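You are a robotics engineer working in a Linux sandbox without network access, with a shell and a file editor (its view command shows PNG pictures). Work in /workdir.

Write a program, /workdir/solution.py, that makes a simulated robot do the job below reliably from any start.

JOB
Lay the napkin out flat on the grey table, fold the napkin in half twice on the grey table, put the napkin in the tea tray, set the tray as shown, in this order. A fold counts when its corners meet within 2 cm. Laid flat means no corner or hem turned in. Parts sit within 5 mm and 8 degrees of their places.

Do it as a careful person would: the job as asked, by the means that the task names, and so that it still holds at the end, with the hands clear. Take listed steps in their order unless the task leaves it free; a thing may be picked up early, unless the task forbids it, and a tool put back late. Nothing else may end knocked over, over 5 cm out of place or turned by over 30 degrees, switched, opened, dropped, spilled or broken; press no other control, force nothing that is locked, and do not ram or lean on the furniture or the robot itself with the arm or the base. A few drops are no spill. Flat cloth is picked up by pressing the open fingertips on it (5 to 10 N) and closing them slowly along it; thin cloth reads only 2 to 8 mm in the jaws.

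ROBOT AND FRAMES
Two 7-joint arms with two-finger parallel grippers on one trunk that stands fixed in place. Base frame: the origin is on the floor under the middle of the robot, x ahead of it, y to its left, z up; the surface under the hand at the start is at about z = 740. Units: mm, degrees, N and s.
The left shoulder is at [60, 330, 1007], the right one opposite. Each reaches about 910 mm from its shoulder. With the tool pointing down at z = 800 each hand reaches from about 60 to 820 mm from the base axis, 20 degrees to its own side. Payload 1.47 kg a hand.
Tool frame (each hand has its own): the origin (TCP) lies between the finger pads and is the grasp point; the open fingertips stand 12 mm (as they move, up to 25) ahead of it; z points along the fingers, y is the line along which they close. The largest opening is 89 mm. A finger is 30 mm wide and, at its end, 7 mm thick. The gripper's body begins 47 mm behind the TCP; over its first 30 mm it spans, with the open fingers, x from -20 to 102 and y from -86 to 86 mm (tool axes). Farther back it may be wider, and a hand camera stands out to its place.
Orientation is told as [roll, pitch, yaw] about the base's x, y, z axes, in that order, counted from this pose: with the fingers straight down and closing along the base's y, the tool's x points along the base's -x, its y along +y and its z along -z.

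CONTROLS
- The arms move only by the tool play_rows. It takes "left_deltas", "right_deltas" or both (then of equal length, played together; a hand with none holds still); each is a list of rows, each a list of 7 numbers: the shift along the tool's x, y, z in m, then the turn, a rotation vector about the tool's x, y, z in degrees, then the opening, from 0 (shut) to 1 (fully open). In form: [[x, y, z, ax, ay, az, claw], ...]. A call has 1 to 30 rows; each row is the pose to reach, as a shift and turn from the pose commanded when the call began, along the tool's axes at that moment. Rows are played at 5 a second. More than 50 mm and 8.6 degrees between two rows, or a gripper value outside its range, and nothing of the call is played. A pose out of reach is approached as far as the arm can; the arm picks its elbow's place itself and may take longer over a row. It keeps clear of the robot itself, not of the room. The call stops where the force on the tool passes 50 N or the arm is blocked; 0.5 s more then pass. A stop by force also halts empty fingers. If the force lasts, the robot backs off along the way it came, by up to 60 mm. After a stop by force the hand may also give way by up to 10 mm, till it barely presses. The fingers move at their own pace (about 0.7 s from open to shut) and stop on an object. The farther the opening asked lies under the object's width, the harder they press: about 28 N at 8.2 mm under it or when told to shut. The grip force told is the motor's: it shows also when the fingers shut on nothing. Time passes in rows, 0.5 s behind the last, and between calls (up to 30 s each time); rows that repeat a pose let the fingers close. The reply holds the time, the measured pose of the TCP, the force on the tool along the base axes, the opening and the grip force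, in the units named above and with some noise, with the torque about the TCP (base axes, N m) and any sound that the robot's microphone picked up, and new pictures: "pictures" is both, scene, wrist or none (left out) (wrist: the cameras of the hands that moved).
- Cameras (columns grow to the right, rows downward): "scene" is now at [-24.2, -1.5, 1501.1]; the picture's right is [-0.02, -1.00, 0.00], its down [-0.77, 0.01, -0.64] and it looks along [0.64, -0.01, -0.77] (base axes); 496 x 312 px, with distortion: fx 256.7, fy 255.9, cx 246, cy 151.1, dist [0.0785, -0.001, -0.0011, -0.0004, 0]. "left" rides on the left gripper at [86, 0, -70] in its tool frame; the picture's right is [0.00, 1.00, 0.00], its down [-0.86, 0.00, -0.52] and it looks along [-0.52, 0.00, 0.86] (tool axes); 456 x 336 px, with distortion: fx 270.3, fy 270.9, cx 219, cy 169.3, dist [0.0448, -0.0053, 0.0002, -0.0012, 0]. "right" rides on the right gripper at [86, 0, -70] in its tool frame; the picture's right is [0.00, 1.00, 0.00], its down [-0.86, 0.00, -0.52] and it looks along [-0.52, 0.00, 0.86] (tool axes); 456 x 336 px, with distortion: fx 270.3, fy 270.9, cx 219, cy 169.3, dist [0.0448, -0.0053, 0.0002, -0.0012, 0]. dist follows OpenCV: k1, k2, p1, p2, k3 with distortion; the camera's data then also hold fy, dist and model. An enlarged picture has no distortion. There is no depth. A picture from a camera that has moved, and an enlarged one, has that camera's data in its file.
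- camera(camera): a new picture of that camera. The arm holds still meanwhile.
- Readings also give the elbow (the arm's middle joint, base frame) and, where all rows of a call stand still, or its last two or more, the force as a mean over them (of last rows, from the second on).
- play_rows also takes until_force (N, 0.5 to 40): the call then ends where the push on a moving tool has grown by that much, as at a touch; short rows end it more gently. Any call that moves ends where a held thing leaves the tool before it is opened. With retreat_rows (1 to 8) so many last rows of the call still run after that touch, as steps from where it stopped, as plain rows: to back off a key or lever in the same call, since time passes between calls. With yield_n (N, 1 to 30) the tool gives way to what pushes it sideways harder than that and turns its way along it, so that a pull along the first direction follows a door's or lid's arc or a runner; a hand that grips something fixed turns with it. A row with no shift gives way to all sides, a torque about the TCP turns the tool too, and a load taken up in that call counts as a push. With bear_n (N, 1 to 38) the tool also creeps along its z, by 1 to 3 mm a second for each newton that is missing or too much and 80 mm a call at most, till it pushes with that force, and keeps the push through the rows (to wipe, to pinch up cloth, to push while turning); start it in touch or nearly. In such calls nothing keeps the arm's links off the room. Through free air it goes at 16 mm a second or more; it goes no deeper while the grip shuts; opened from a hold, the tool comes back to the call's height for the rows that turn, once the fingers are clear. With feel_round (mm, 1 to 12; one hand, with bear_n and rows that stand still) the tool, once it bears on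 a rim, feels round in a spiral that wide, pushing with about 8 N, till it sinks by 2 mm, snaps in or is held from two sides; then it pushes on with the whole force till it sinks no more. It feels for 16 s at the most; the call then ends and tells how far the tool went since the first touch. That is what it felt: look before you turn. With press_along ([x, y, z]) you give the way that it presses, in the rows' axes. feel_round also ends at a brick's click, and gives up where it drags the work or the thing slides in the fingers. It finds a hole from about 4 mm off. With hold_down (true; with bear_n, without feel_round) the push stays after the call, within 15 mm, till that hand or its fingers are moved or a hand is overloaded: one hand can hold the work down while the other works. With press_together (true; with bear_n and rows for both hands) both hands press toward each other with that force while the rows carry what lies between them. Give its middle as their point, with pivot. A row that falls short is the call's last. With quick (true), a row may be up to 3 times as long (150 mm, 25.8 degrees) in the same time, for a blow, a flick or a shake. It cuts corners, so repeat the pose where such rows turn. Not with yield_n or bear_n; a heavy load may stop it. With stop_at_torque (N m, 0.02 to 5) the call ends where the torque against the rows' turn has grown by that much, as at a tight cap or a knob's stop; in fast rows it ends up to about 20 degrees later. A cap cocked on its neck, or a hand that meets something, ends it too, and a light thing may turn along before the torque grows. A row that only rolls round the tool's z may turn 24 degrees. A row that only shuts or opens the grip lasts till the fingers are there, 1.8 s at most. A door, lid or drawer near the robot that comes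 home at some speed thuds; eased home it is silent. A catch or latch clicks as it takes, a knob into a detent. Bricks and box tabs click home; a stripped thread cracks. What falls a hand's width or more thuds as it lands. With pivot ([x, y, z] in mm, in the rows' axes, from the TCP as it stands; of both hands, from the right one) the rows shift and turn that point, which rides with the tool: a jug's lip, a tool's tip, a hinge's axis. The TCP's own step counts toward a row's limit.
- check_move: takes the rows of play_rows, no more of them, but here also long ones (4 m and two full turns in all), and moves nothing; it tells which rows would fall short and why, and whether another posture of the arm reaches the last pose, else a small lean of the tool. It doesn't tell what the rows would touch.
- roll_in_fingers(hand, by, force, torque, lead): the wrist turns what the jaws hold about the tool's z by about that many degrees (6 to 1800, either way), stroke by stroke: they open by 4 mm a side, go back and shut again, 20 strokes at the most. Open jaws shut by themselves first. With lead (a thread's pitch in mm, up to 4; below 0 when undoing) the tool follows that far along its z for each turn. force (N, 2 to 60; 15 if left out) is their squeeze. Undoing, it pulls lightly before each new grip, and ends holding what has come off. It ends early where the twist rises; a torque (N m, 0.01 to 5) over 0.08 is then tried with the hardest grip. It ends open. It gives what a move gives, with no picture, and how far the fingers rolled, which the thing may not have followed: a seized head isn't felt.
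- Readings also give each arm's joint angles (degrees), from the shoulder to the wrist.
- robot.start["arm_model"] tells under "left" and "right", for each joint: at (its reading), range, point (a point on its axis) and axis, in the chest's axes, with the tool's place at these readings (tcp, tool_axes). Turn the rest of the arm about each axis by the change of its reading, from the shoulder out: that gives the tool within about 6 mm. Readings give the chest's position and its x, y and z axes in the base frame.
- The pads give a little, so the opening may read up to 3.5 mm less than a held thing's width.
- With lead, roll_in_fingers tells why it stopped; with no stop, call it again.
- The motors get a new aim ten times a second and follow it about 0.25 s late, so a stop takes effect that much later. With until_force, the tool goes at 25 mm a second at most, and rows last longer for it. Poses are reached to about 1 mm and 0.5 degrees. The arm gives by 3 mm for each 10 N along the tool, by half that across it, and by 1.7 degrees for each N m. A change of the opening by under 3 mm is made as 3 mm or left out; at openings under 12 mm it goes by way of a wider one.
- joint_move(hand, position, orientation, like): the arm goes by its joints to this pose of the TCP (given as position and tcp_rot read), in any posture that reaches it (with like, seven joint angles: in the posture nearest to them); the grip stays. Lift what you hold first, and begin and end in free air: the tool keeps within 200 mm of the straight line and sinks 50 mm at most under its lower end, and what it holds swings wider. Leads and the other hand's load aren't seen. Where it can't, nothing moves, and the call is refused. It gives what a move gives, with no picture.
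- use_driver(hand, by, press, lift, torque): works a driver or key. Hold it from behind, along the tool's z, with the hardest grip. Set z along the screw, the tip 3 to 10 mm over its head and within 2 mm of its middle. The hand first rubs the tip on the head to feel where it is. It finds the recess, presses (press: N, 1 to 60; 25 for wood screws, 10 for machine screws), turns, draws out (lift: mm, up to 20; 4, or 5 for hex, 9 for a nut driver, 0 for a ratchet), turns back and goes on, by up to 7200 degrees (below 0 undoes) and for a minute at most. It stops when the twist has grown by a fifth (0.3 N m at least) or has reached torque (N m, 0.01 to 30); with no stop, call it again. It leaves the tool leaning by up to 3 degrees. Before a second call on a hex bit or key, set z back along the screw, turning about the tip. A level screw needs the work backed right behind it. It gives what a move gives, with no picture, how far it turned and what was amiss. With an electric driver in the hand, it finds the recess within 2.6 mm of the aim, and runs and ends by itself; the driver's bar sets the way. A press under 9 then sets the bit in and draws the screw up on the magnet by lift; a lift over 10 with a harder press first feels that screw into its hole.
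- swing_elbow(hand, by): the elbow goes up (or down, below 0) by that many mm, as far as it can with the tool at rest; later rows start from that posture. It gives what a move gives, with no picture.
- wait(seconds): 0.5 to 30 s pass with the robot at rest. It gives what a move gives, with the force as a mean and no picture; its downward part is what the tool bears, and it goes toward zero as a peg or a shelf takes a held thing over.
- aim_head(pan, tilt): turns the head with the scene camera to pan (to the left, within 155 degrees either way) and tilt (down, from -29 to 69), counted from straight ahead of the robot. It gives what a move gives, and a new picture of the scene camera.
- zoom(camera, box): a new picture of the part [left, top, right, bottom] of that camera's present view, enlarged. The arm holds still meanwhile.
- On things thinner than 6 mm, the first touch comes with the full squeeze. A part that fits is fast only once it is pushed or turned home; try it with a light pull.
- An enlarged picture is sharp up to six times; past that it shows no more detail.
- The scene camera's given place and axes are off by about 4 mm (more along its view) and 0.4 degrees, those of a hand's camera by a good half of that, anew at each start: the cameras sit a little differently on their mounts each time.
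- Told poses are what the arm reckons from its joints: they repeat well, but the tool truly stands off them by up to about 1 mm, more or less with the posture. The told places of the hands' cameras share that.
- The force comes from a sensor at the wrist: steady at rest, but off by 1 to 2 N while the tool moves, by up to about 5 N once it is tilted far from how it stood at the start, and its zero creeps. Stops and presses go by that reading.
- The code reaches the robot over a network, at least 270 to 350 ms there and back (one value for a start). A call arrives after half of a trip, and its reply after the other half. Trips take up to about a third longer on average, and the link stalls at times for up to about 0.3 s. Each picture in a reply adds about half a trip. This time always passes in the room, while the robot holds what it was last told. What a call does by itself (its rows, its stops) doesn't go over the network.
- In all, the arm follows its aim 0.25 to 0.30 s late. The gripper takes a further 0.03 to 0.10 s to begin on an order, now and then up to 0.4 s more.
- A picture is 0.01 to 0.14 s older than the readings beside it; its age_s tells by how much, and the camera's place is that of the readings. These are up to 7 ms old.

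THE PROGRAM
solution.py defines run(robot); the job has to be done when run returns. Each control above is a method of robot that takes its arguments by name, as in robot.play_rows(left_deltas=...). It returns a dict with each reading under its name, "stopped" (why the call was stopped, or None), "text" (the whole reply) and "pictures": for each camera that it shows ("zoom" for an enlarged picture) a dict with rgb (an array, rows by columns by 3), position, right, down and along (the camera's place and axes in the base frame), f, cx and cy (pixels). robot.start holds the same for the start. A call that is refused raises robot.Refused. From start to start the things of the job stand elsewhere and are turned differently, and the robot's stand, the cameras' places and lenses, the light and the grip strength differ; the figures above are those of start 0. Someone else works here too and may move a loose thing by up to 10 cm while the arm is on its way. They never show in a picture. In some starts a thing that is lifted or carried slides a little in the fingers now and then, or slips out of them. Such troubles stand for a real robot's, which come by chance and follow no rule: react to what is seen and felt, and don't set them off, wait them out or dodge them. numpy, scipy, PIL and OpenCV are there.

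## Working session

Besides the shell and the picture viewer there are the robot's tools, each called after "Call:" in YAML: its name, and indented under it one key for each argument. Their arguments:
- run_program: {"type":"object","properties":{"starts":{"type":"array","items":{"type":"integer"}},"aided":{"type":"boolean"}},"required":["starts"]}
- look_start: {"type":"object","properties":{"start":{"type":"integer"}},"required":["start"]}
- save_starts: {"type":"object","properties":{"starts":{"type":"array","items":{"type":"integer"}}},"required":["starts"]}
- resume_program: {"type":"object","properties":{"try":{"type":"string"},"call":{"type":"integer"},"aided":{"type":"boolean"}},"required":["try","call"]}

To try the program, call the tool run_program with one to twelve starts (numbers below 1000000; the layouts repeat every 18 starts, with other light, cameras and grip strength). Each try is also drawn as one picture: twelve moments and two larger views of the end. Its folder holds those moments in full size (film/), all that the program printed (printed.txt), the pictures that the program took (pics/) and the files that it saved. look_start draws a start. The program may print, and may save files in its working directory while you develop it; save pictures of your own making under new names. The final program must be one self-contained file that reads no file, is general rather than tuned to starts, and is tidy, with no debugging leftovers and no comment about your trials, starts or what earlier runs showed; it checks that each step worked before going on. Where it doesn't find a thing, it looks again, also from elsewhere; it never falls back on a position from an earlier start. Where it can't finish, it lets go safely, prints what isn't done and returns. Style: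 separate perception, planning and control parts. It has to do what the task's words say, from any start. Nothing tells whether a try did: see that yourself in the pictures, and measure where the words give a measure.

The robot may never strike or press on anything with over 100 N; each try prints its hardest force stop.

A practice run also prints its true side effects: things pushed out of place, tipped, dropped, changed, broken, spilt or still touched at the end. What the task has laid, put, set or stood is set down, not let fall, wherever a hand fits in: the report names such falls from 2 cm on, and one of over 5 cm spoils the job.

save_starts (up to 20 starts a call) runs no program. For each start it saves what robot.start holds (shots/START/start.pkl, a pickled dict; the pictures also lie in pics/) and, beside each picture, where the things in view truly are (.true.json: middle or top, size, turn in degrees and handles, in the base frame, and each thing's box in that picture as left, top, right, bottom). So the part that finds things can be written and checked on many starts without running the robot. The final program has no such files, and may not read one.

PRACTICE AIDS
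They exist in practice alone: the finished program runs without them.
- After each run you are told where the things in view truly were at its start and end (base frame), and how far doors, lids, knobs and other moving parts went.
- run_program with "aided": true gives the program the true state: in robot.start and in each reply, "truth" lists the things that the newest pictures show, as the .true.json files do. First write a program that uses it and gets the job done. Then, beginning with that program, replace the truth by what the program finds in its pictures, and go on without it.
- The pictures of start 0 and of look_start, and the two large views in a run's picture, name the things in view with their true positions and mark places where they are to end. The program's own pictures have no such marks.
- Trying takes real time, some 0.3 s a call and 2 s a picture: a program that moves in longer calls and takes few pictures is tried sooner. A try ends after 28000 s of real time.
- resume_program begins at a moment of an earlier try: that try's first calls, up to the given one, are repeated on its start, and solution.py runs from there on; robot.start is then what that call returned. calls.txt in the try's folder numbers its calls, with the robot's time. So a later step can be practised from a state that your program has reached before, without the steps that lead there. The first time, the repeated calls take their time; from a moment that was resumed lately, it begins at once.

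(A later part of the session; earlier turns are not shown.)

```bash
cd /workdir && cat src/20_pictures.py src/22_napkin.py src/30_planning.py
```

```text
# ----------------------------------------------------------------------------
# Perception: pictures and the table
# ----------------------------------------------------------------------------

def project(picture, points):
    """Pixel places of points given in the base frame."""
    rays = np.asarray(points, float) - picture["position"]
    depth = np.maximum(rays @ picture["along"], 1e-3)
    x, y = rays @ picture["right"] / depth, rays @ picture["down"] / depth
    k1, k2, p1, p2, k3 = picture.get("dist", (0,) * 5)
    r2 = np.minimum(x * x + y * y, 4.0)
    gain = 1 + r2 * (k1 + r2 * (k2 + r2 * k3))
    x, y = (x * gain + 2 * p1 * x * y + p2 * (r2 + 2 * x * x), y * gain + p1 * (r2 + 2 * y * y) + 2 * p2 * x * y)
    return np.stack([picture["cx"] + picture["f"] * x, picture["cy"] + picture.get("fy", picture["f"]) * y], -1)


def sample(image, pixels):
    """The image's values at any array of pixel places."""
    coordinates = [pixels[..., 1], pixels[..., 0]]
    if image.ndim == 2:
        return ndimage.map_coordinates(image, coordinates, output=float, order=1, mode="nearest")
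    return np.stack([sample(image[..., k], pixels) for k in range(image.shape[2])], -1)


def tones(rgb):
    """Logarithms of brightness, red over green and green over blue: shade shifts only the first."""
    red, green, blue = np.moveaxis(np.log(np.asarray(rgb, np.float32) + 4), -1, 0)
    return np.stack([green, red - green, green - blue], -1)


def disc(radius):
    return cv2.getStructuringElement(cv2.MORPH_ELLIPSE, (2 * int(radius) + 1,) * 2)


def grown(mask, by):
    """The mask grown, or shrunk for a negative number, by so many pixels."""
    return (cv2.dilate if by > 0 else cv2.erode)(mask.astype(np.uint8), disc(abs(by))) > 0


def blobs(mask, least_area=1):
    """The mask's connected pieces, the largest first."""
    count, labels, stats, _ = cv2.connectedComponentsWithStats(mask.astype(np.uint8))
    areas = stats[:, cv2.CC_STAT_AREA]
    return [labels == k for k in sorted(range(1, count), key=lambda k: -areas[k]) if areas[k] >= least_area]


def fit_line(along, across, tolerance):
    """Offset and slope of the line through most of the points, and the share of them on it."""
    slopes = np.linspace(-0.12, 0.12, 49)
    misses = [np.median(abs(across - s * along - np.median(across - s * along))) for s in slopes]
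    slope = slopes[int(np.argmin(misses))]
    offset = np.median(across - slope * along)
    for _ in range(3):
        near = abs(across - offset - slope * along) < tolerance
        if near.sum() > 5:
            slope, offset = np.polyfit(along[near], across[near], 1)
    return offset, slope, near.mean()


class TopView:
    """A picture redrawn as if from straight above: columns run along x, rows along y."""

    def __init__(self, picture, centre, half, scale=1.0, height=TABLE, fingers=False):
        self.picture, self.scale, self.height = picture, scale, height
        self.origin = np.asarray(centre[:2], float) - half
        steps = np.arange(0, 2 * half, scale)
        self.x, self.y = np.meshgrid(self.origin[0] + steps, self.origin[1] + steps)
        pixels = project(picture, np.stack([self.x, self.y, np.full_like(self.x, height)], -1)).astype(np.float32)
        column, row = pixels[..., 0], pixels[..., 1]
        rows, columns = picture["rgb"].shape[:2]
        self.seen = (column > 1) & (column < columns - 2) & (row > 1) & (row < rows - 2)
        self.rgb = cv2.remap(picture["rgb"], column, row, cv2.INTER_CUBIC, borderMode=cv2.BORDER_REPLICATE)
        self.tones = tones(cv2.GaussianBlur(self.rgb.astype(np.float32), (0, 0), 0.8))
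        if fingers:
            beside = (row > 0.6 * rows) & (abs(column - picture["cx"]) > 0.16 * columns)
            black = (self.tones[..., 0] < np.median(self.tones[..., 0][self.seen]) - 0.6) & (self.tones[..., 1] < 0.25)
            self.seen &= ~grown(beside & black, 5 / scale)

    def place(self, pixels):
        return self.origin + np.asarray(pixels, float) * self.scale

    def pixel(self, places):
        return (np.asarray(places, float) - self.origin) / self.scale

    def at(self, image, places):
        return sample(image, self.pixel(places))

    def places(self, mask):
        return np.stack([self.x[mask], self.y[mask]], 1)


class Edge(namedtuple("Edge", "offset slope")):
    """An edge of the table: x as a function of y for the near one, y of x for the left one."""

    def __call__(self, along):
        return self.offset + self.slope * along


def find_edge(view, inside, cloth, side):
    """The first long straight step in colour, going from a point on the table to its near or left side."""
    arrange = (lambda a: a[:, ::-1]) if side == "near" else (lambda a: np.swapaxes(a, 0, 1))
    outward, along = (view.x, view.y) if side == "near" else (view.y, view.x)
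    start = inside[0 if side == "near" else 1]
    outward, along = arrange(outward)[0], arrange(along)[:, 0]
    colours = ndimage.gaussian_filter(arrange(view.tones) * [1.0, 2.0, 2.0], (2, 0, 0))
    step = np.linalg.norm(ndimage.gaussian_filter1d(colours, 1.5, axis=1, order=1), axis=2) / view.scale
    usable = arrange(grown(view.seen, -4) & ~grown(cloth, 14 / view.scale))
    strong = ndimage.maximum_filter1d(step > 0.035, 5, axis=1) & usable
    first = int(np.argmin(abs(outward - start)))
    rows = np.arange(len(along))
    best = []
    for slope in np.linspace(-0.1, 0.1, 21):
        columns = np.arange(len(outward))[None] + np.round(slope * (rows - rows.mean())).astype(int)[:, None]
        columns = np.clip(columns, 0, len(outward) - 1)
        hits = strong[rows[:, None], columns].sum(0) * view.scale
        room = usable[rows[:, None], columns].sum(0) * view.scale
        best += [(k, hits[k], columns[:, k]) for k in np.flatnonzero((hits > 120) & (hits > 0.55 * room)) if k > first]
    if not best:
        return None
    nearest = min(k for k, _, _ in best)
    line = max((c for c in best if c[0] < nearest + 16 / view.scale), key=lambda c: c[1])[2]
    points = []
    for row in np.flatnonzero(strong[rows, line]):
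        window = np.arange(max(line[row] - 5, 0), min(line[row] + 6, len(outward)))
        weights = np.maximum(step[row, window] - 0.6 * step[row, window].max(), 0)
        points.append((along[row], np.average(outward[window], weights=weights + 1e-9)))
    offset, slope, _ = fit_line(*np.transpose(points), 1.5)
    return Edge(offset, slope)


# ----------------------------------------------------------------------------
# Perception: the napkin
# ----------------------------------------------------------------------------

def yellowness(colours):
    """High for the napkin's yellow, near zero for grey, white and wood in any light."""
    return colours[..., 2] - np.maximum(colours[..., 1], 0.12 - colours[..., 1])


class Cloth:
    """The napkin as it lies in a top view."""

    def __init__(self, view, mask, yellow):
        self.view, self.mask, self.yellow = view, mask, yellow
        self.area = mask.sum() * view.scale ** 2
        self.centre = view.places(mask).mean(0)
        self.whole = not (grown(mask, 3) & ~view.seen).any()
        contour = max(cv2.findContours(mask.astype(np.uint8), cv2.RETR_EXTERNAL, cv2.CHAIN_APPROX_NONE)[0], key=len)
        points = view.place(contour[:, 0])
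        if cv2.contourArea(contour, oriented=True) < 0:
            points = points[::-1]
        run = np.r_[0, np.cumsum(np.linalg.norm(np.diff(points, axis=0), axis=1))]
        # The outline runs anticlockwise in steps of 2 mm.
        self.outline = np.stack([np.interp(np.arange(0, run[-1], 2.0), run, points[:, k]) for k in (0, 1)], 1)

    def across_stripes(self, places, blur=8.0):
        """The direction across the stripes at each place."""
        inner = grown(self.mask, -4 / self.view.scale)
        slope_y, slope_x = np.gradient(cv2.GaussianBlur(self.yellow, (0, 0), 1.0 / self.view.scale))
        doubled = [cv2.GaussianBlur(part * inner, (0, 0), blur / self.view.scale)
                   for part in (slope_x ** 2 - slope_y ** 2, 2 * slope_x * slope_y)]
        angle = np.arctan2(self.view.at(doubled[1], places), self.view.at(doubled[0], places)) / 2
        return np.stack([np.cos(angle), np.sin(angle)], -1)

    def tangents(self, reach=5):
        chords = np.roll(self.outline, -reach, 0) - np.roll(self.outline, reach, 0)
        return chords / np.maximum(np.linalg.norm(chords, axis=1, keepdims=True), 1e-6)


def find_cloth(view):
    """The napkin in a top view, or None."""
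    yellow = yellowness(view.tones)
    seeds = grown(grown((yellow > 0.22) & view.seen, -2 / view.scale), 8 / view.scale)
    pieces = blobs(seeds, 3000 / view.scale ** 2)
    if not pieces:
        return None
    around = grown(pieces[0], 30 / view.scale) & ~grown(pieces[0], 6 / view.scale) & view.seen
    ground, cloth = np.median(yellow[around]), np.percentile(yellow[pieces[0]], 65)
    yellow = ((yellow - ground) / (cloth - ground)).astype(np.float32)
    mask = (yellow > 0.45) & grown(pieces[0], 12 / view.scale) & view.seen
    mask = grown(grown(mask, -1 / view.scale), 1 / view.scale)
    mask = grown(grown(mask, 7 / view.scale), -7 / view.scale)
    return Cloth(view, ndimage.binary_fill_holes(blobs(mask)[0]), yellow)


def longest_hem(cloth):
    """The longest stretch of the outline on which the stripes end, and its inward normals."""
    tangents = cloth.tangents()
    inward = tangents[:, ::-1] * [-1, 1]
    across = cloth.across_stripes(cloth.outline + 12 * inward)
    deep = cloth.view.at(cloth.mask.astype(float), cloth.outline + 40 * inward) > 0.5
    score = np.where((abs((across * tangents).sum(1)) > 0.7) & deep, 1.0, -1.5)
    best, total, first = (0.0, 0, 1), 0.0, 0
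    for k, value in enumerate(np.tile(score, 2)):
        total, first = (total + value, first) if total > 0 else (value, k)
        if total > best[0] and k - first < len(score):
            best = (total, first, k + 1)
    stretch = np.arange(best[1], best[2]) % len(score)
    return cloth.outline[stretch], inward[stretch]


class Sheet:
    """The rectangle that fits the napkin's outline. Side k faces angle + 90 k; side 0 is the far one."""

    def __init__(self, cloth):
        outline, tangents = cloth.outline, cloth.tangents(8)
        angles = np.arctan2(tangents[:, 1], tangents[:, 0])
        angle = np.angle(np.exp(4j * angles).sum()) / 4
        for _ in range(3):
            angle = np.angle(np.exp(4j * angles[np.cos(4 * (angles - angle)) > 0.85]).sum() + 1e-6) / 4
        self.angle = float(np.degrees(angle))
        self.normals = np.array([unit(self.angle + 90 * k) for k in range(4)])
        self.sides = np.zeros(4)
        for k, normal in enumerate(self.normals):
            out = outline @ normal
            on_side = (out > out.max() - 25) & (abs(tangents @ normal) < 0.25)
            self.sides[k] = np.median(out[on_side]) if on_side.any() else out.max()
        corner_gaps = np.linalg.norm(outline[None] - self.corners[:, None], axis=2).min(1)
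        self.worst_gap = max(corner_gaps.max(), abs((outline @ self.normals.T - self.sides).max(1)).max())
        self.add_white_hem(cloth)

    def add_white_hem(self, cloth):
        """The yellow outline leaves out a white hem: it lies along the stripes, on the paler side."""
        across = cloth.across_stripes(self.centre[None], 40.0)[0]
        first = int(abs(across @ self.normals[1]) > 0.7)
        paleness = cloth.view.tones[..., 0] + cloth.view.tones[..., 2]
        scores = []
        for k in (first, first + 2):
            hem = np.linspace(self.corners[k - 1], self.corners[k], 30)[3:-3]
            on, beyond = (cloth.view.at(paleness, hem + out * self.normals[k]) for out in (4, 11))
            scores.append(np.median(on - beyond))
        self.white_side = first + 2 * int(scores[1] > scores[0])
        self.sides[self.white_side] += HEM_STRIPE

    @property
    def corners(self):
        """Corner k lies between the sides k and k + 1."""
        feet = self.sides[:, None] * self.normals
        return feet + np.roll(feet, -1, 0)

    @property
    def centre(self):
        return self.corners.mean(0)

    @property
    def size(self):
        return self.sides[:2] + self.sides[2:]


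# ----------------------------------------------------------------------------
# Planning: the napkin
# ----------------------------------------------------------------------------

Grip = namedtuple("Grip", "place heading")
Room = namedtuple("Room", "near far right left")  # the free part of the table


def hem_middle(cloth):
    """A place just inside the middle of the longest free hem, heading into the cloth."""
    hem, inward = longest_hem(cloth)
    middle = len(hem) // 2
    heading = azimuth(inward[max(middle - 10, 0):middle + 10].mean(0))
    return Grip(hem[middle] + 22 * unit(heading), wrap(heading, 90))


def within(room, place, margin):
    return np.clip(place, [room.near + margin, room.right + margin], [room.far - margin, room.left - margin])


def corner_towards(cloth, room, direction, inset=38.0):
    """A place to press on, just inside the cloth's farthest point in that direction."""
    tip = cloth.outline[np.argmax(cloth.outline @ unit(direction))]
    place = tip - inset * unit(azimuth(tip - cloth.centre))
    return np.array([max(place[0], room.near + 22), min(place[1], room.left - 22)])


def room_corner(room, direction):
    """How far a corner of the cloth may be drawn in that direction."""
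    ahead, leftward = unit(direction) > 0
    return np.array([room.far - 50 if ahead else room.near + 70, room.left - 40 if leftward else room.right + 35])


def is_flat(sheet, room):
    inside = all(np.allclose(within(room._replace(far=np.inf, right=-np.inf), corner, 0), corner)
                 for corner in sheet.corners)
    return inside and sheet.worst_gap < 11 and sheet.size.min() > NAPKIN - 11


def middle_line(sheet, inset):
    """For each hand its end of the line that halves the sheet from left to right."""
    half = sheet.size[1] / 2 - inset
    return {hand: Grip(sheet.centre + side * half * sheet.normals[1], sheet.angle + 90)
            for hand, side in zip(HANDS, (1, -1))}
```

```bash
cd /workdir && cat src/40_control.py src/50_napkin_steps.py
```

```text
# ----------------------------------------------------------------------------
# Control
# ----------------------------------------------------------------------------

class Arms:
    """Moves the hands along poses and keeps the robot's latest readings."""

    def __init__(self, robot):
        self.robot = robot
        self.readings = dict(robot.start)
        self.camera_error = {hand: np.zeros(2) for hand in HANDS}  # along the picture's right and down
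        self.opening = {hand: 0.0 if self.readings[hand + "_grip_force"] > 10 else self.width(hand) for hand in HANDS}

    def note(self, reply):
        self.readings.update(reply)
        return reply

    def width(self, hand):
        return self.readings[hand + "_gripper_width"]

    def force(self, hand):
        return np.array(self.readings[hand + "_ft_force"])

    def measured(self, hand):
        """Where the hand stands, its opening being the one last asked for."""
        axes = Rotation.from_euler("xyz", self.readings[hand + "_tcp_rot"], degrees=True).as_matrix()
        heading, lean = heading_and_lean(axes @ np.diag([-1.0, 1.0, -1.0]))
        position = np.array(self.readings[hand + "_position"], float)
        return tcp_at(position, wrap(heading, azimuth(position - SHOULDER[hand])), lean, self.opening[hand])

    def pose(self, hand):
        """Where the hand was told to stand: it gives way to the force on it."""
        pose, force = self.measured(hand), self.force(hand)
        if np.linalg.norm(force) < 2.5:
            return pose
        axes = axes_of(pose)
        return shifted(pose, -axes @ (axes.T @ force * [0.15, 0.15, 0.3]))

    def move(self, ways, step=45.0, turn=8.0, **options):
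        """Takes each named hand through its list of poses, the hands in step with each other."""
        now = {hand: self.pose(hand) for hand in ways}
        rows = {hand: [] for hand in ways}
        for goals in zip(*ways.values()):
            goals = {hand: np.array(goal, float) for hand, goal in zip(ways, goals)}
            count = 1
            for hand, goal in goals.items():
                goal[3] = wrap(goal[3], azimuth(goal[:3] - SHOULDER[hand]))
                change = goal - now[hand]
                count = max(count, np.linalg.norm(change[:3]) / step, np.linalg.norm(change[3:6]) / turn)
            for hand, goal in goals.items():
                rows[hand] += list(np.linspace(now[hand], goal, int(np.ceil(count)) + 1)[1:])
            now = goals
        return self.play(rows, **options)

    def go(self, hand, *poses, **options):
        return self.move({hand: poses}, **options)

    def play(self, rows, **options):
        count = len(next(iter(rows.values())))
        base = {hand: self.pose(hand) for hand in HANDS}
        if min(gap_between(*(rows[h][k] if h in rows else base[h] for h in HANDS)) for k in range(count)) < 0:
            raise Failed("the hands would meet")
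        for first in range(0, count, 30):
            deltas = {}
            for hand in rows:
                part = rows[hand][first:first + 30]
                deltas[hand + "_deltas"] = [self.row(base[hand], pose) for pose in part]
                base[hand], self.opening[hand] = part[-1], part[-1][6]
            reply = self.note(self.robot.play_rows(**deltas, **options))
            if reply["stopped"] and "left the tool" in reply["stopped"]:
                raise Slipped("what was held has slipped out")
            if reply["stopped"]:
                if "until_force" not in options:
                    raise Failed("a move was stopped: " + reply["stopped"])
                break
        return reply

    @staticmethod
    def row(base, pose):
        back = axes_of(base).T
        turn = Rotation.from_matrix(back @ axes_of(pose)).as_rotvec(degrees=True)
        return np.r_[back @ (pose[:3] - base[:3]) / 1000, turn, np.clip(pose[6] / FULL_OPEN, 0, 1)].tolist()

    def swing(self, hand, pose):
        """Goes through free air to the pose, ending in the arm's plain elbow-up posture."""
        out = azimuth(pose[:3] - SHOULDER[hand])
        side = 1 if hand == "left" else -1
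        angles = Rotation.from_matrix(axes_of(pose) @ np.diag([-1.0, 1.0, -1.0])).as_euler("xyz", degrees=True)
        self.note(self.robot.joint_move(hand=hand, position=pose[:3].tolist(), orientation=angles.tolist(),
                                        like=[-side * out, 0, 0, 100, 0, 70, side * wrap(pose[3] - out)]))
        if abs(self.opening[hand] - pose[6]) > 1:
            self.go(hand, pose, pose, pose)

    def rise(self, hands, by):
        """Lifts the hands straight up, whether or not they lose hold of something on the way."""
        poses = {hand: shifted(self.pose(hand), [0, 0, by]) for hand in hands}
        for _ in range(3):
            with suppress(Slipped):
                return self.move({hand: [pose] for hand, pose in poses.items()})

    def creep(self, hand, pose):
        """Goes slowly to the pose. Tells whether the tool met something on the way and stopped there."""
        return bool(self.go(hand, pose, step=2.5, until_force=3.0)["stopped"])

    def picture(self, hand):
        picture = self.note(self.robot.camera(camera=hand))["pictures"][hand]
        error = self.camera_error[hand] @ [picture["right"], picture["down"]]
        return {**picture, "position": picture["position"] - error}

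    def calibrate(self, hand, pictures, places):
        """Learns how the camera sits from where one thing is seen in two pictures with different headings."""
        first, second = (np.array([picture["right"][:2], picture["down"][:2]]) for picture in pictures)
        error = np.linalg.solve((first - second).T, places[0] - places[1])
        if np.linalg.norm(error) > 9:
            raise Failed("a thing has moved between two pictures")
        self.camera_error[hand] += error


# ----------------------------------------------------------------------------
# Steps: the napkin
# ----------------------------------------------------------------------------

PARKED = {"left": tcp_at([400, 420, 1030], 0, opening=FULL_OPEN),
          "right": tcp_at([400, -420, 1030], 0, opening=FULL_OPEN)}
VIEW_HEIGHT = 440.0
PINCH_OPENING = 84.0
PINCH_INSET = 14.0
OVERHANG = 21.0


class NapkinWork:
    """Spreads, folds and stows the napkin."""

    def __init__(self, arms):
        self.arms = arms
        self.room = None               # the free part of the table
        self.cloth = self.sheet = None  # the napkin as last seen

    def look(self, centre, heading=0.0):
        """Looks down on the napkin with the left hand's camera."""
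        if distance(self.arms.pose("right")[:3], PARKED["right"][:3]) > 20:
            self.arms.go("right", PARKED["right"])
        for _ in range(3):
            self.arms.swing("left", camera_at(over_table(centre - 55 * unit(heading), VIEW_HEIGHT), heading))
            picture = self.arms.picture("left")
            self.cloth = find_cloth(TopView(picture, picture["position"], 380, fingers=True))
            if self.cloth is None or self.cloth.whole or distance(self.cloth.centre, centre) < 15:
                break
            centre = self.cloth.centre
        if self.cloth is None:
            raise Failed("the napkin is not to be seen")
        self.sheet = Sheet(self.cloth)

    def slide(self, starts, goals, opening):
        """Presses the fingertips on the cloth and draws it over the table."""
        def tips(hand, grip, height):
            lean = lean_to_reach(hand, over_table(grip.place, 0))
            return tips_at(over_table(grip.place, height), grip.heading, lean, opening)

        self.arms.move({h: [tips(h, starts[h], 110), tips(h, starts[h], 8)] for h in starts})
        self.arms.move({h: [tips(h, starts[h], 3)] * 4 + [tips(h, goals[h], 3)] * 2 for h in starts},
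                       step=18, turn=5, bear_n=4)
        self.arms.rise(starts, 90)

    def drag(self, start, goal, opening):
        self.slide({"left": start}, {"left": goal}, opening)
        turn = Rotation.from_euler("z", goal.heading - start.heading, degrees=True).as_matrix()[:2, :2]
        self.look(goal.place + turn @ (self.cloth.centre - start.place))

    def drag_corner(self, direction):
        """Draws a corner as far as there is room: what is turned under behind it rolls out."""
        self.drag(Grip(corner_towards(self.cloth, self.room, direction), 90),
                  Grip(room_corner(self.room, direction), 90), 20)

    def stretch(self, direction):
        """Holds a corner down with the right hand and draws the opposite one away, to pull pleats out."""
        held, drawn = (corner_towards(self.cloth, self.room, d) for d in (direction, direction + 180))
        slack = np.clip(NAPKIN * np.sqrt(2) - 76 - distance(held, drawn), 0, 120)
        goal = within(self.room._replace(far=np.inf), drawn + (slack + 12) * unit(azimuth(drawn - held)), 15)
        self.slide({"left": Grip(drawn, 90), "right": Grip(held, 90)},
                   {"left": Grip(goal, 90), "right": Grip(held, 90)}, 20)
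        self.look(self.cloth.centre)

    def flatten(self):
        """Opens the heap by one of its hems, then drags and stretches it until it lies as a whole square."""
        if not is_flat(self.sheet, self.room):
            self.drag(hem_middle(self.cloth), Grip(np.array([self.room.near + 200, self.room.right + 25]), 90), 80)
        moves = [(self.drag_corner, 45), (self.drag_corner, -135), (self.stretch, -135),
                 (self.drag_corner, 135), (self.drag_corner, -45), (self.stretch, -45)]
        for move, direction in moves * 3:
            if is_flat(self.sheet, self.room):
                return
            move(direction)
        raise Failed("the napkin does not come flat")

    def calibrate(self):
        """Sees the flat napkin with the hand turned two ways: the difference tells how the camera sits."""
        pictures, places = [], []
        for heading in (-75, 0):
            self.look(self.sheet.centre, heading)
            pictures.append(self.cloth.view.picture)
            places.append(self.cloth.centre)
        self.arms.calibrate("left", pictures, places)
        self.look(self.sheet.centre)

    def pinch(self, grips, opening=PINCH_OPENING, force=10):
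        """Presses the open fingertips on the cloth, shuts them slowly and lifts a little."""
        def tips(hand, height, now=opening):
            return opened(tips_at(over_table(grips[hand].place, height), grips[hand].heading, opening=opening), now)

        self.arms.move({h: [tips(h, 130), tips(h, 12)] for h in grips})
        closing = [opening] * 7 + list(np.linspace(opening, 0, 21)) + [0, 0]
        self.arms.move({h: [tips(h, 5, now) for now in closing] for h in grips}, bear_n=force)
        self.arms.rise(grips, 30)

    def fold_once(self):
        """Lifts the flat napkin by its middle line and lays it down doubled, the fold towards the robot."""
        near, lane = self.room.near, self.room.right + NAPKIN / 2
        for _ in range(3):
            if distance(middle_line(self.sheet, PINCH_INSET)["right"].place, SHOULDER["right"][:2]) < 700:
                break
            start = self.sheet.centre - (self.sheet.size[1] / 2 - 30) * self.sheet.normals[1]
            self.drag(Grip(start, 90 + self.sheet.angle), Grip(np.array([near + 165, self.room.right + 30]), 90), 80)
        grips = middle_line(self.sheet, PINCH_INSET)
        self.pinch(grips)
        if min(map(self.arms.width, HANDS)) < 0.7:
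            raise Failed("the napkin's middle could not be pinched")
        half = distance(grips["left"].place, grips["right"].place) / 2
        centre, angle = self.sheet.centre, self.sheet.angle
        path = [(*centre, 145, angle, 0), (near + 245, lane, 145, 0, 10), (near + 217, lane, 117, 0, 10),
                (near + 160, lane, 62, 0, 12), (near + 110, lane, 26, 0, 15), (near + 80, lane, 10, 0, 18)]

        def pose(hand, x, y, height, turn, lean):
            point = over_table([x, y] + (half if hand == "left" else -half) * unit(turn + 90), height)
            needed = lean_to_reach(hand, point)
            return pinch_at(point, turn + 90, needed if needed[0] > lean else (lean, 0))

        ways = {hand: [pose(hand, *step) for step in path] for hand in HANDS}
        self.arms.move(ways, step=20, turn=4)
        release = ((0, 0, 12), (4, 0, 24), (14, 1, 28), (34, 10, 28), (44, 35, 28), (20, 110, 40))
        self.arms.move({h: [opened(shifted(ways[h][-1], [-back, 0, up]), opening) for back, up, opening in release]
                        for h in HANDS}, step=20)
        self.look(np.array([near + 120, lane]))

    def fold_again(self):
        """Slides the strip's left end over the table's edge, takes it by its faces and lays it on the other end."""
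        edge, x = self.room.left, self.room.near + 95
        length = self.sheet.size[1]
        for _ in range(3):
            start = self.sheet.corners[2:].mean(0) + (length - 50) * self.sheet.normals[1]
            self.drag(Grip(start, 90 + self.sheet.angle), Grip(np.array([x, edge + OVERHANG - 50]), 90), 80)
            right_end, along = self.sheet.corners[2:].mean(0), self.sheet.normals[1]
            if abs(right_end[1] + length - edge - OVERHANG) < 6 and abs(self.sheet.angle) < 2.5:
                break

        def pose(run, height, lean, opening):
            place = right_end + run * along + 8 * self.sheet.normals[0]
            return pinch_at(over_table(place, height), self.sheet.angle, lean * along, opening)

        run = edge - right_end[1]
        self.arms.go("left", pose(run + 30, 130, -50, 64), pose(run + 36, 3, -65, 64), pose(run + 10, 1, -65, 64))
        if self.arms.creep("left", pose(run - 6, 1, -65, 64)):
            run += (self.arms.measured("left") - pose(run, 1, -65, 64))[:2] @ along
        log('edge',run+right_end[1]-edge)
        start, end = run + 9, length - run - 9
        self.arms.go("left", *[pose(start, 1, -65, opening) for opening in (64, 64, 40, 20, 8, 0, 0, 0)], step=12)
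        if self.arms.width("left") < 0.7:
            raise Failed("the strip's end is not in the fingers")
        rel(self.arms,'grip2')
        path = ((.02, 20, -55), (.15, 50, -30), (.35, 75, 0), (.6, 75, 20), (.85, 45, 40), (1, 20, 50))
        self.arms.go("left", *[pose(start + share * (end - start), height, lean, 0) for share, height, lean in path], step=20)
        self.arms.go("left", pose(end, 20, 50, 20), pose(end, 20, 50, 20), pose(end - 30, 40, 50, 20),
                     pose(end - 40, 120, 30, 40), step=15)
        self.look(right_end + [0, 73])
```

```bash
cd /workdir && cat src/24_tea_set.py src/32_tea_plan.py
```

```text
# ----------------------------------------------------------------------------
# Perception: the tea set
#
# Colours are taken relative to the table's grey, which removes the camera's cast.
# ----------------------------------------------------------------------------

def ramp(values, low, high):
    return np.clip((values - low) / (high - low), 0, 1).astype(np.float32)


def redness(colours):
    return ramp(colours[..., 1] - colours[..., 2], 0.2, 0.55)


def is_copper(colours):
    return (colours[..., 1] > 0.36) & (colours[..., 2] > 0.31) & (colours[..., 1] - colours[..., 2] < 0.3)


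def red_edges(colours, scale):
    return ramp(np.hypot(*np.gradient(cv2.GaussianBlur(redness(colours), (0, 0), 1.0 / scale), scale)), 0, 0.22)


def green_lines(colours, scale):
    warmth = cv2.GaussianBlur(colours[..., 1].astype(np.float32), (0, 0), 1.0 / scale)
    dip = cv2.morphologyEx(warmth, cv2.MORPH_BLACKHAT, disc(7 / scale))
    return ramp(dip, 0.012, 0.04 if scale > 0.7 else 0.08) * (warmth < 0.07)


def brass_lines(colours, scale):
    return ramp(cv2.morphologyEx(colours[..., 0].astype(np.float32), cv2.MORPH_TOPHAT, disc(4 / scale)), 0.08, 0.3)


# A round thing, the circle by which it is found, and the usual height of that circle over the table.
Kind = namedtuple("Kind", "name radius height level lines")
SAUCER = Kind("saucer", 28.8, 13.5, 17.0, red_edges)
BEAKER = Kind("beaker", 23.3, 50.0, 57.0, green_lines)
CADDY = Kind("caddy", 22.0, 60.0, 65.0, None)
WIDE_RING = Kind("wide ring", 32.4, 2.0, TRAY_FLOOR + 2, brass_lines)
SMALL_RING = Kind("small ring", 25.4, 2.0, TRAY_FLOOR + 2, brass_lines)


class Part(namedtuple("Part", "centre axis", defaults=[(0.0, 0.0, 1.0)])):
    @property
    def place(self):
        return self.centre[:2]

    @property
    def tilt(self):
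        return float(np.degrees(np.arccos(np.clip(self.axis[2], -1, 1))))


def table_grey(picture, near):
    """The table's colour in a picture that shows more bare table than anything else."""
    view = TopView(picture, picture["position"], 350, 3.0, fingers=True)
    return np.median(view.tones[view.seen & (view.x > near + 5)], axis=0)


def find_circles(picture, grey, kind, around, reach, least=0.55):
    """The centres of the things of that kind within reach of a place, the nearest first."""
    scale = 0.4 if reach < 80 else 1.0
    view = TopView(picture, around, reach + kind.radius + 5, scale, TABLE + kind.level, fingers=reach > 80)
    half = int((kind.radius + 4) / scale)
    steps = np.arange(-half, half + 1) * scale
    kernel = np.exp(-0.5 * (np.hypot(*np.meshgrid(steps, steps)) - kind.radius) ** 2)
    match = cv2.filter2D(kind.lines(view.tones - grey, scale) * view.seen, -1, kernel / kernel.sum())
    match[np.hypot(view.x - around[0], view.y - around[1]) > reach] = 0
    centres = []
    while match.max() > least:
        top = match >= 0.97 * match.max()
        best = view.place(np.unravel_index(match.argmax(), match.shape)[::-1])
        away = np.hypot(view.x - best[0], view.y - best[1])
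        centres.append(view.places(top & (away < 3)).mean(0))
        match[away < 1.6 * kind.radius] = 0
    return sorted(centres, key=lambda centre: distance(centre, around))


def find_copper(picture, grey, near):
    """The middle of the largest copper thing on the table, in a list of one or none."""
    view = TopView(picture, picture["position"], 450, 1.5, TABLE + 35, fingers=True)
    mask = is_copper(view.tones - grey) & view.seen & (view.x > near + 25)
    return [view.places(piece).mean(0) for piece in blobs(grown(grown(mask, -2), 3), 150)[:1]]


class Tray(namedtuple("Tray", "centre row")):
    """The tray's middle, and the direction of the row of rings: the rings lie to the left of it."""

    def place(self, along, leftward):
        return self.centre + along * unit(self.row) + leftward * unit(self.row + 90)

    def ring(self, k):
        return self.place(74.0 * k, 107.0)

    @property
    def bed(self):
        """The middle of the napkin's compartment."""
        return self.place(0, -50.0)


def outline_contrast(picture, colours, points, gap):
    """How clearly a warm thing ends along the outline of the points, from 0 to 1."""
    hull = cv2.convexHull(project(picture, points).astype(np.float32))[:, 0]
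    sides = np.roll(hull, -1, 0) - hull
    lengths = np.linalg.norm(sides, axis=1)
    outward = sides[:, ::-1] * [1, -1] / lengths[:, None]
    pixels = hull + np.multiply.outer(np.linspace(0.05, 0.95, 10), sides)
    step = sample(colours, pixels - gap * outward) - sample(colours, pixels + gap * outward)
    return np.average(np.tanh(3 * (step[..., 1] + step[..., 2]) + abs(step[..., 0])).mean(0), weights=lengths)


def fit_outline(pictures, shape, guesses):
    """The pose at which the points shape(pose) outline a warm thing resting on the table or the board. Or None."""
    def misfit(pose, images, gap):
        points = shape(pose)
        afloat = max(abs(points[:, 2].min() - TABLE - 4) - 6, 0)
        return 0.01 * afloat - np.mean([outline_contrast(*pair, points, gap) for pair in zip(pictures, images)])

    for gap, keep in ((8.0, 3), (4.0, 2), (1.5, 1)):
        images = [cv2.GaussianBlur(tones(picture["rgb"]), (0, 0), gap / 2) for picture in pictures]
        steps = np.eye(len(guesses[0]) + 1)[:, 1:] * 1.5 * gap
        fits = sorted((optimize.minimize(misfit, guess, (images, gap), "Nelder-Mead",
                                         options=dict(initial_simplex=guess + steps, xatol=gap / 15, fatol=1))
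                       for guess in guesses), key=lambda fit: fit.fun)[:keep]
        guesses = [fit.x for fit in fits]
    return guesses[0] if fits[0].fun < -0.45 else None


def find_tray(picture, grey, near):
    """The tray in a picture that shows most of it, or None."""
    def shape(pose):
        corners = [Tray(pose[:2], pose[2]).place(*corner) for corner in np.array(TRAY_SIZE) / 2 * CORNERS]
        return np.array([over_table(corner, height) for corner in corners for height in (8, 17)])

    view = TopView(picture, picture["position"], 450, 1.5, TABLE + 15, fingers=True)
    colours = view.tones - grey
    wood = (colours[..., 1] > 0.22) & (colours[..., 1] < 0.42) & (colours[..., 0] < -0.25) & (view.x > near + 10)
    pieces = blobs(grown(grown(wood & view.seen, -2), 4), 6000)
    if not pieces:
        return None
    centre, _, angle = cv2.minAreaRect(view.places(pieces[0]).astype(np.float32))
    pose = fit_outline([picture], shape, [np.r_[centre, angle + turn] for turn in (0, 90)])
    if pose is None:
        return None
    trays = [Tray(pose[:2], (pose[2] + 90) % 180 + turn) for turn in (-90, 90)]
    return max(trays, key=lambda tray: sum(len(find_circles(picture, grey, kind, tray.ring(k), 12, 0.4))
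                                           for k, kind in ((-1, WIDE_RING), (0, SMALL_RING), (1, WIDE_RING))))


def ground_heights(picture, grey, places):
    """How high the bare table, the pale board or the dark tray stands at each place."""
    colours = sample(tones(picture["rgb"]), project(picture, np.insert(places, 2, TABLE + 9, axis=-1))) - grey
    return 9.0 * (colours[..., 1] > 0.1) + 9.0 * (colours[..., 1] > 0.25)


def cylinder_points(centre, axis, heights, angles, towards=(1.0, 0.1, 0.01)):
    """Points on the caddy's wall; the angles count round its axis from the given direction."""
    side = np.cross(axis, towards)
    side /= np.linalg.norm(side)
    rim = CADDY.radius * unit(np.asarray(angles)).T @ [np.cross(side, axis), side]
    return centre + np.multiply.outer(heights, axis)[:, None] + rim


def find_caddy(pictures, around):
    """The caddy as a Part, its axis pointing to the lid, from pictures taken at different places. Or None."""
    def shape(pose):
        axis = leaning(pose[3:]).apply([0, 0, 1])
        return cylinder_points(pose[:3], axis, [-29.3, 29.3], np.arange(0, 360, 15.0)).reshape(-1, 3)

    leans = [(0, 0)] + [80 * unit(turn) for turn in (0, 45, 90, 135)]
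    pose = fit_outline(pictures, shape, [np.r_[over_table(around, 32), lean] for lean in leans])
    if pose is None:
        return None
    centre, axis = pose[:3], leaning(pose[3:]).apply([0, 0, 1])
    if abs(axis[2]) > 0.7:
        return Part(centre, axis * np.sign(axis[2]))
    return Part(centre, max((axis, -axis), key=lambda way: sum(groove_depth(p, centre, way) for p in pictures)))


def groove_depth(picture, centre, axis):
    """How dark a line runs round the caddy where the lid's edge would be if the axis pointed to the lid."""
    wall = cylinder_points(centre, axis, np.arange(6, 24, 0.5), np.arange(-45, 46, 3.0), picture["position"] - centre)
    light = sample(tones(picture["rgb"])[..., 0], project(picture, wall)).mean(1)
    return (np.minimum(light[:-10], light[10:]) - light[5:-5]).max()
# ----------------------------------------------------------------------------
# Planning: the tea set
# ----------------------------------------------------------------------------

def strain(pose):
    """By how much a pose of the right hand lies outside the arm's easy range."""
    return max(abs(arm_span("right", pose) - 435) - 165, 0)


def headings_at(place):
    """The headings that the right hand can take at a place, the most natural first."""
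    return azimuth(place - SHOULDER["right"][:2]) + np.array(sorted(range(-130, 131, 10), key=abs))


def view_from_above(place):
    poses = [camera_at(over_table(place, 250), heading) for heading in headings_at(place)]
    return min(poses, key=strain)


def holding(kind, place, height, heading, lean):
    """The hand round an upright part, its fingertips at that height and leaning forward by lean."""
    tips = over_table(place + 12 * np.tan(np.radians(lean)) * unit(heading), height)
    return tips_at(tips, heading, lean * unit(heading), 2 * kind.radius)


def grasp_heading(kind, place, lean, others, ground):
    """The heading that keeps the fingers off the other parts, with even ground under both."""
    def cost(heading):
        ahead, across = unit(heading), unit(heading + 90)
        reach = np.multiply.outer(np.linspace(-1, 1, 15) * (kind.radius + 36), across)
        crowding = sum(max(58 - np.linalg.norm(place + reach - other, axis=1).min(), 0) for other in others)
        tips = [place + side * (kind.radius + 11) * across + np.outer([-14, 0, 14], ahead) for side in (-1, 1)]
        under = ground(np.array(tips)).max(1) * (kind is SAUCER)
        return crowding + np.ptp(under) + 0.3 * under.max() + strain(holding(kind, place, 10, heading, lean))

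    return min(headings_at(place), key=cost)
```

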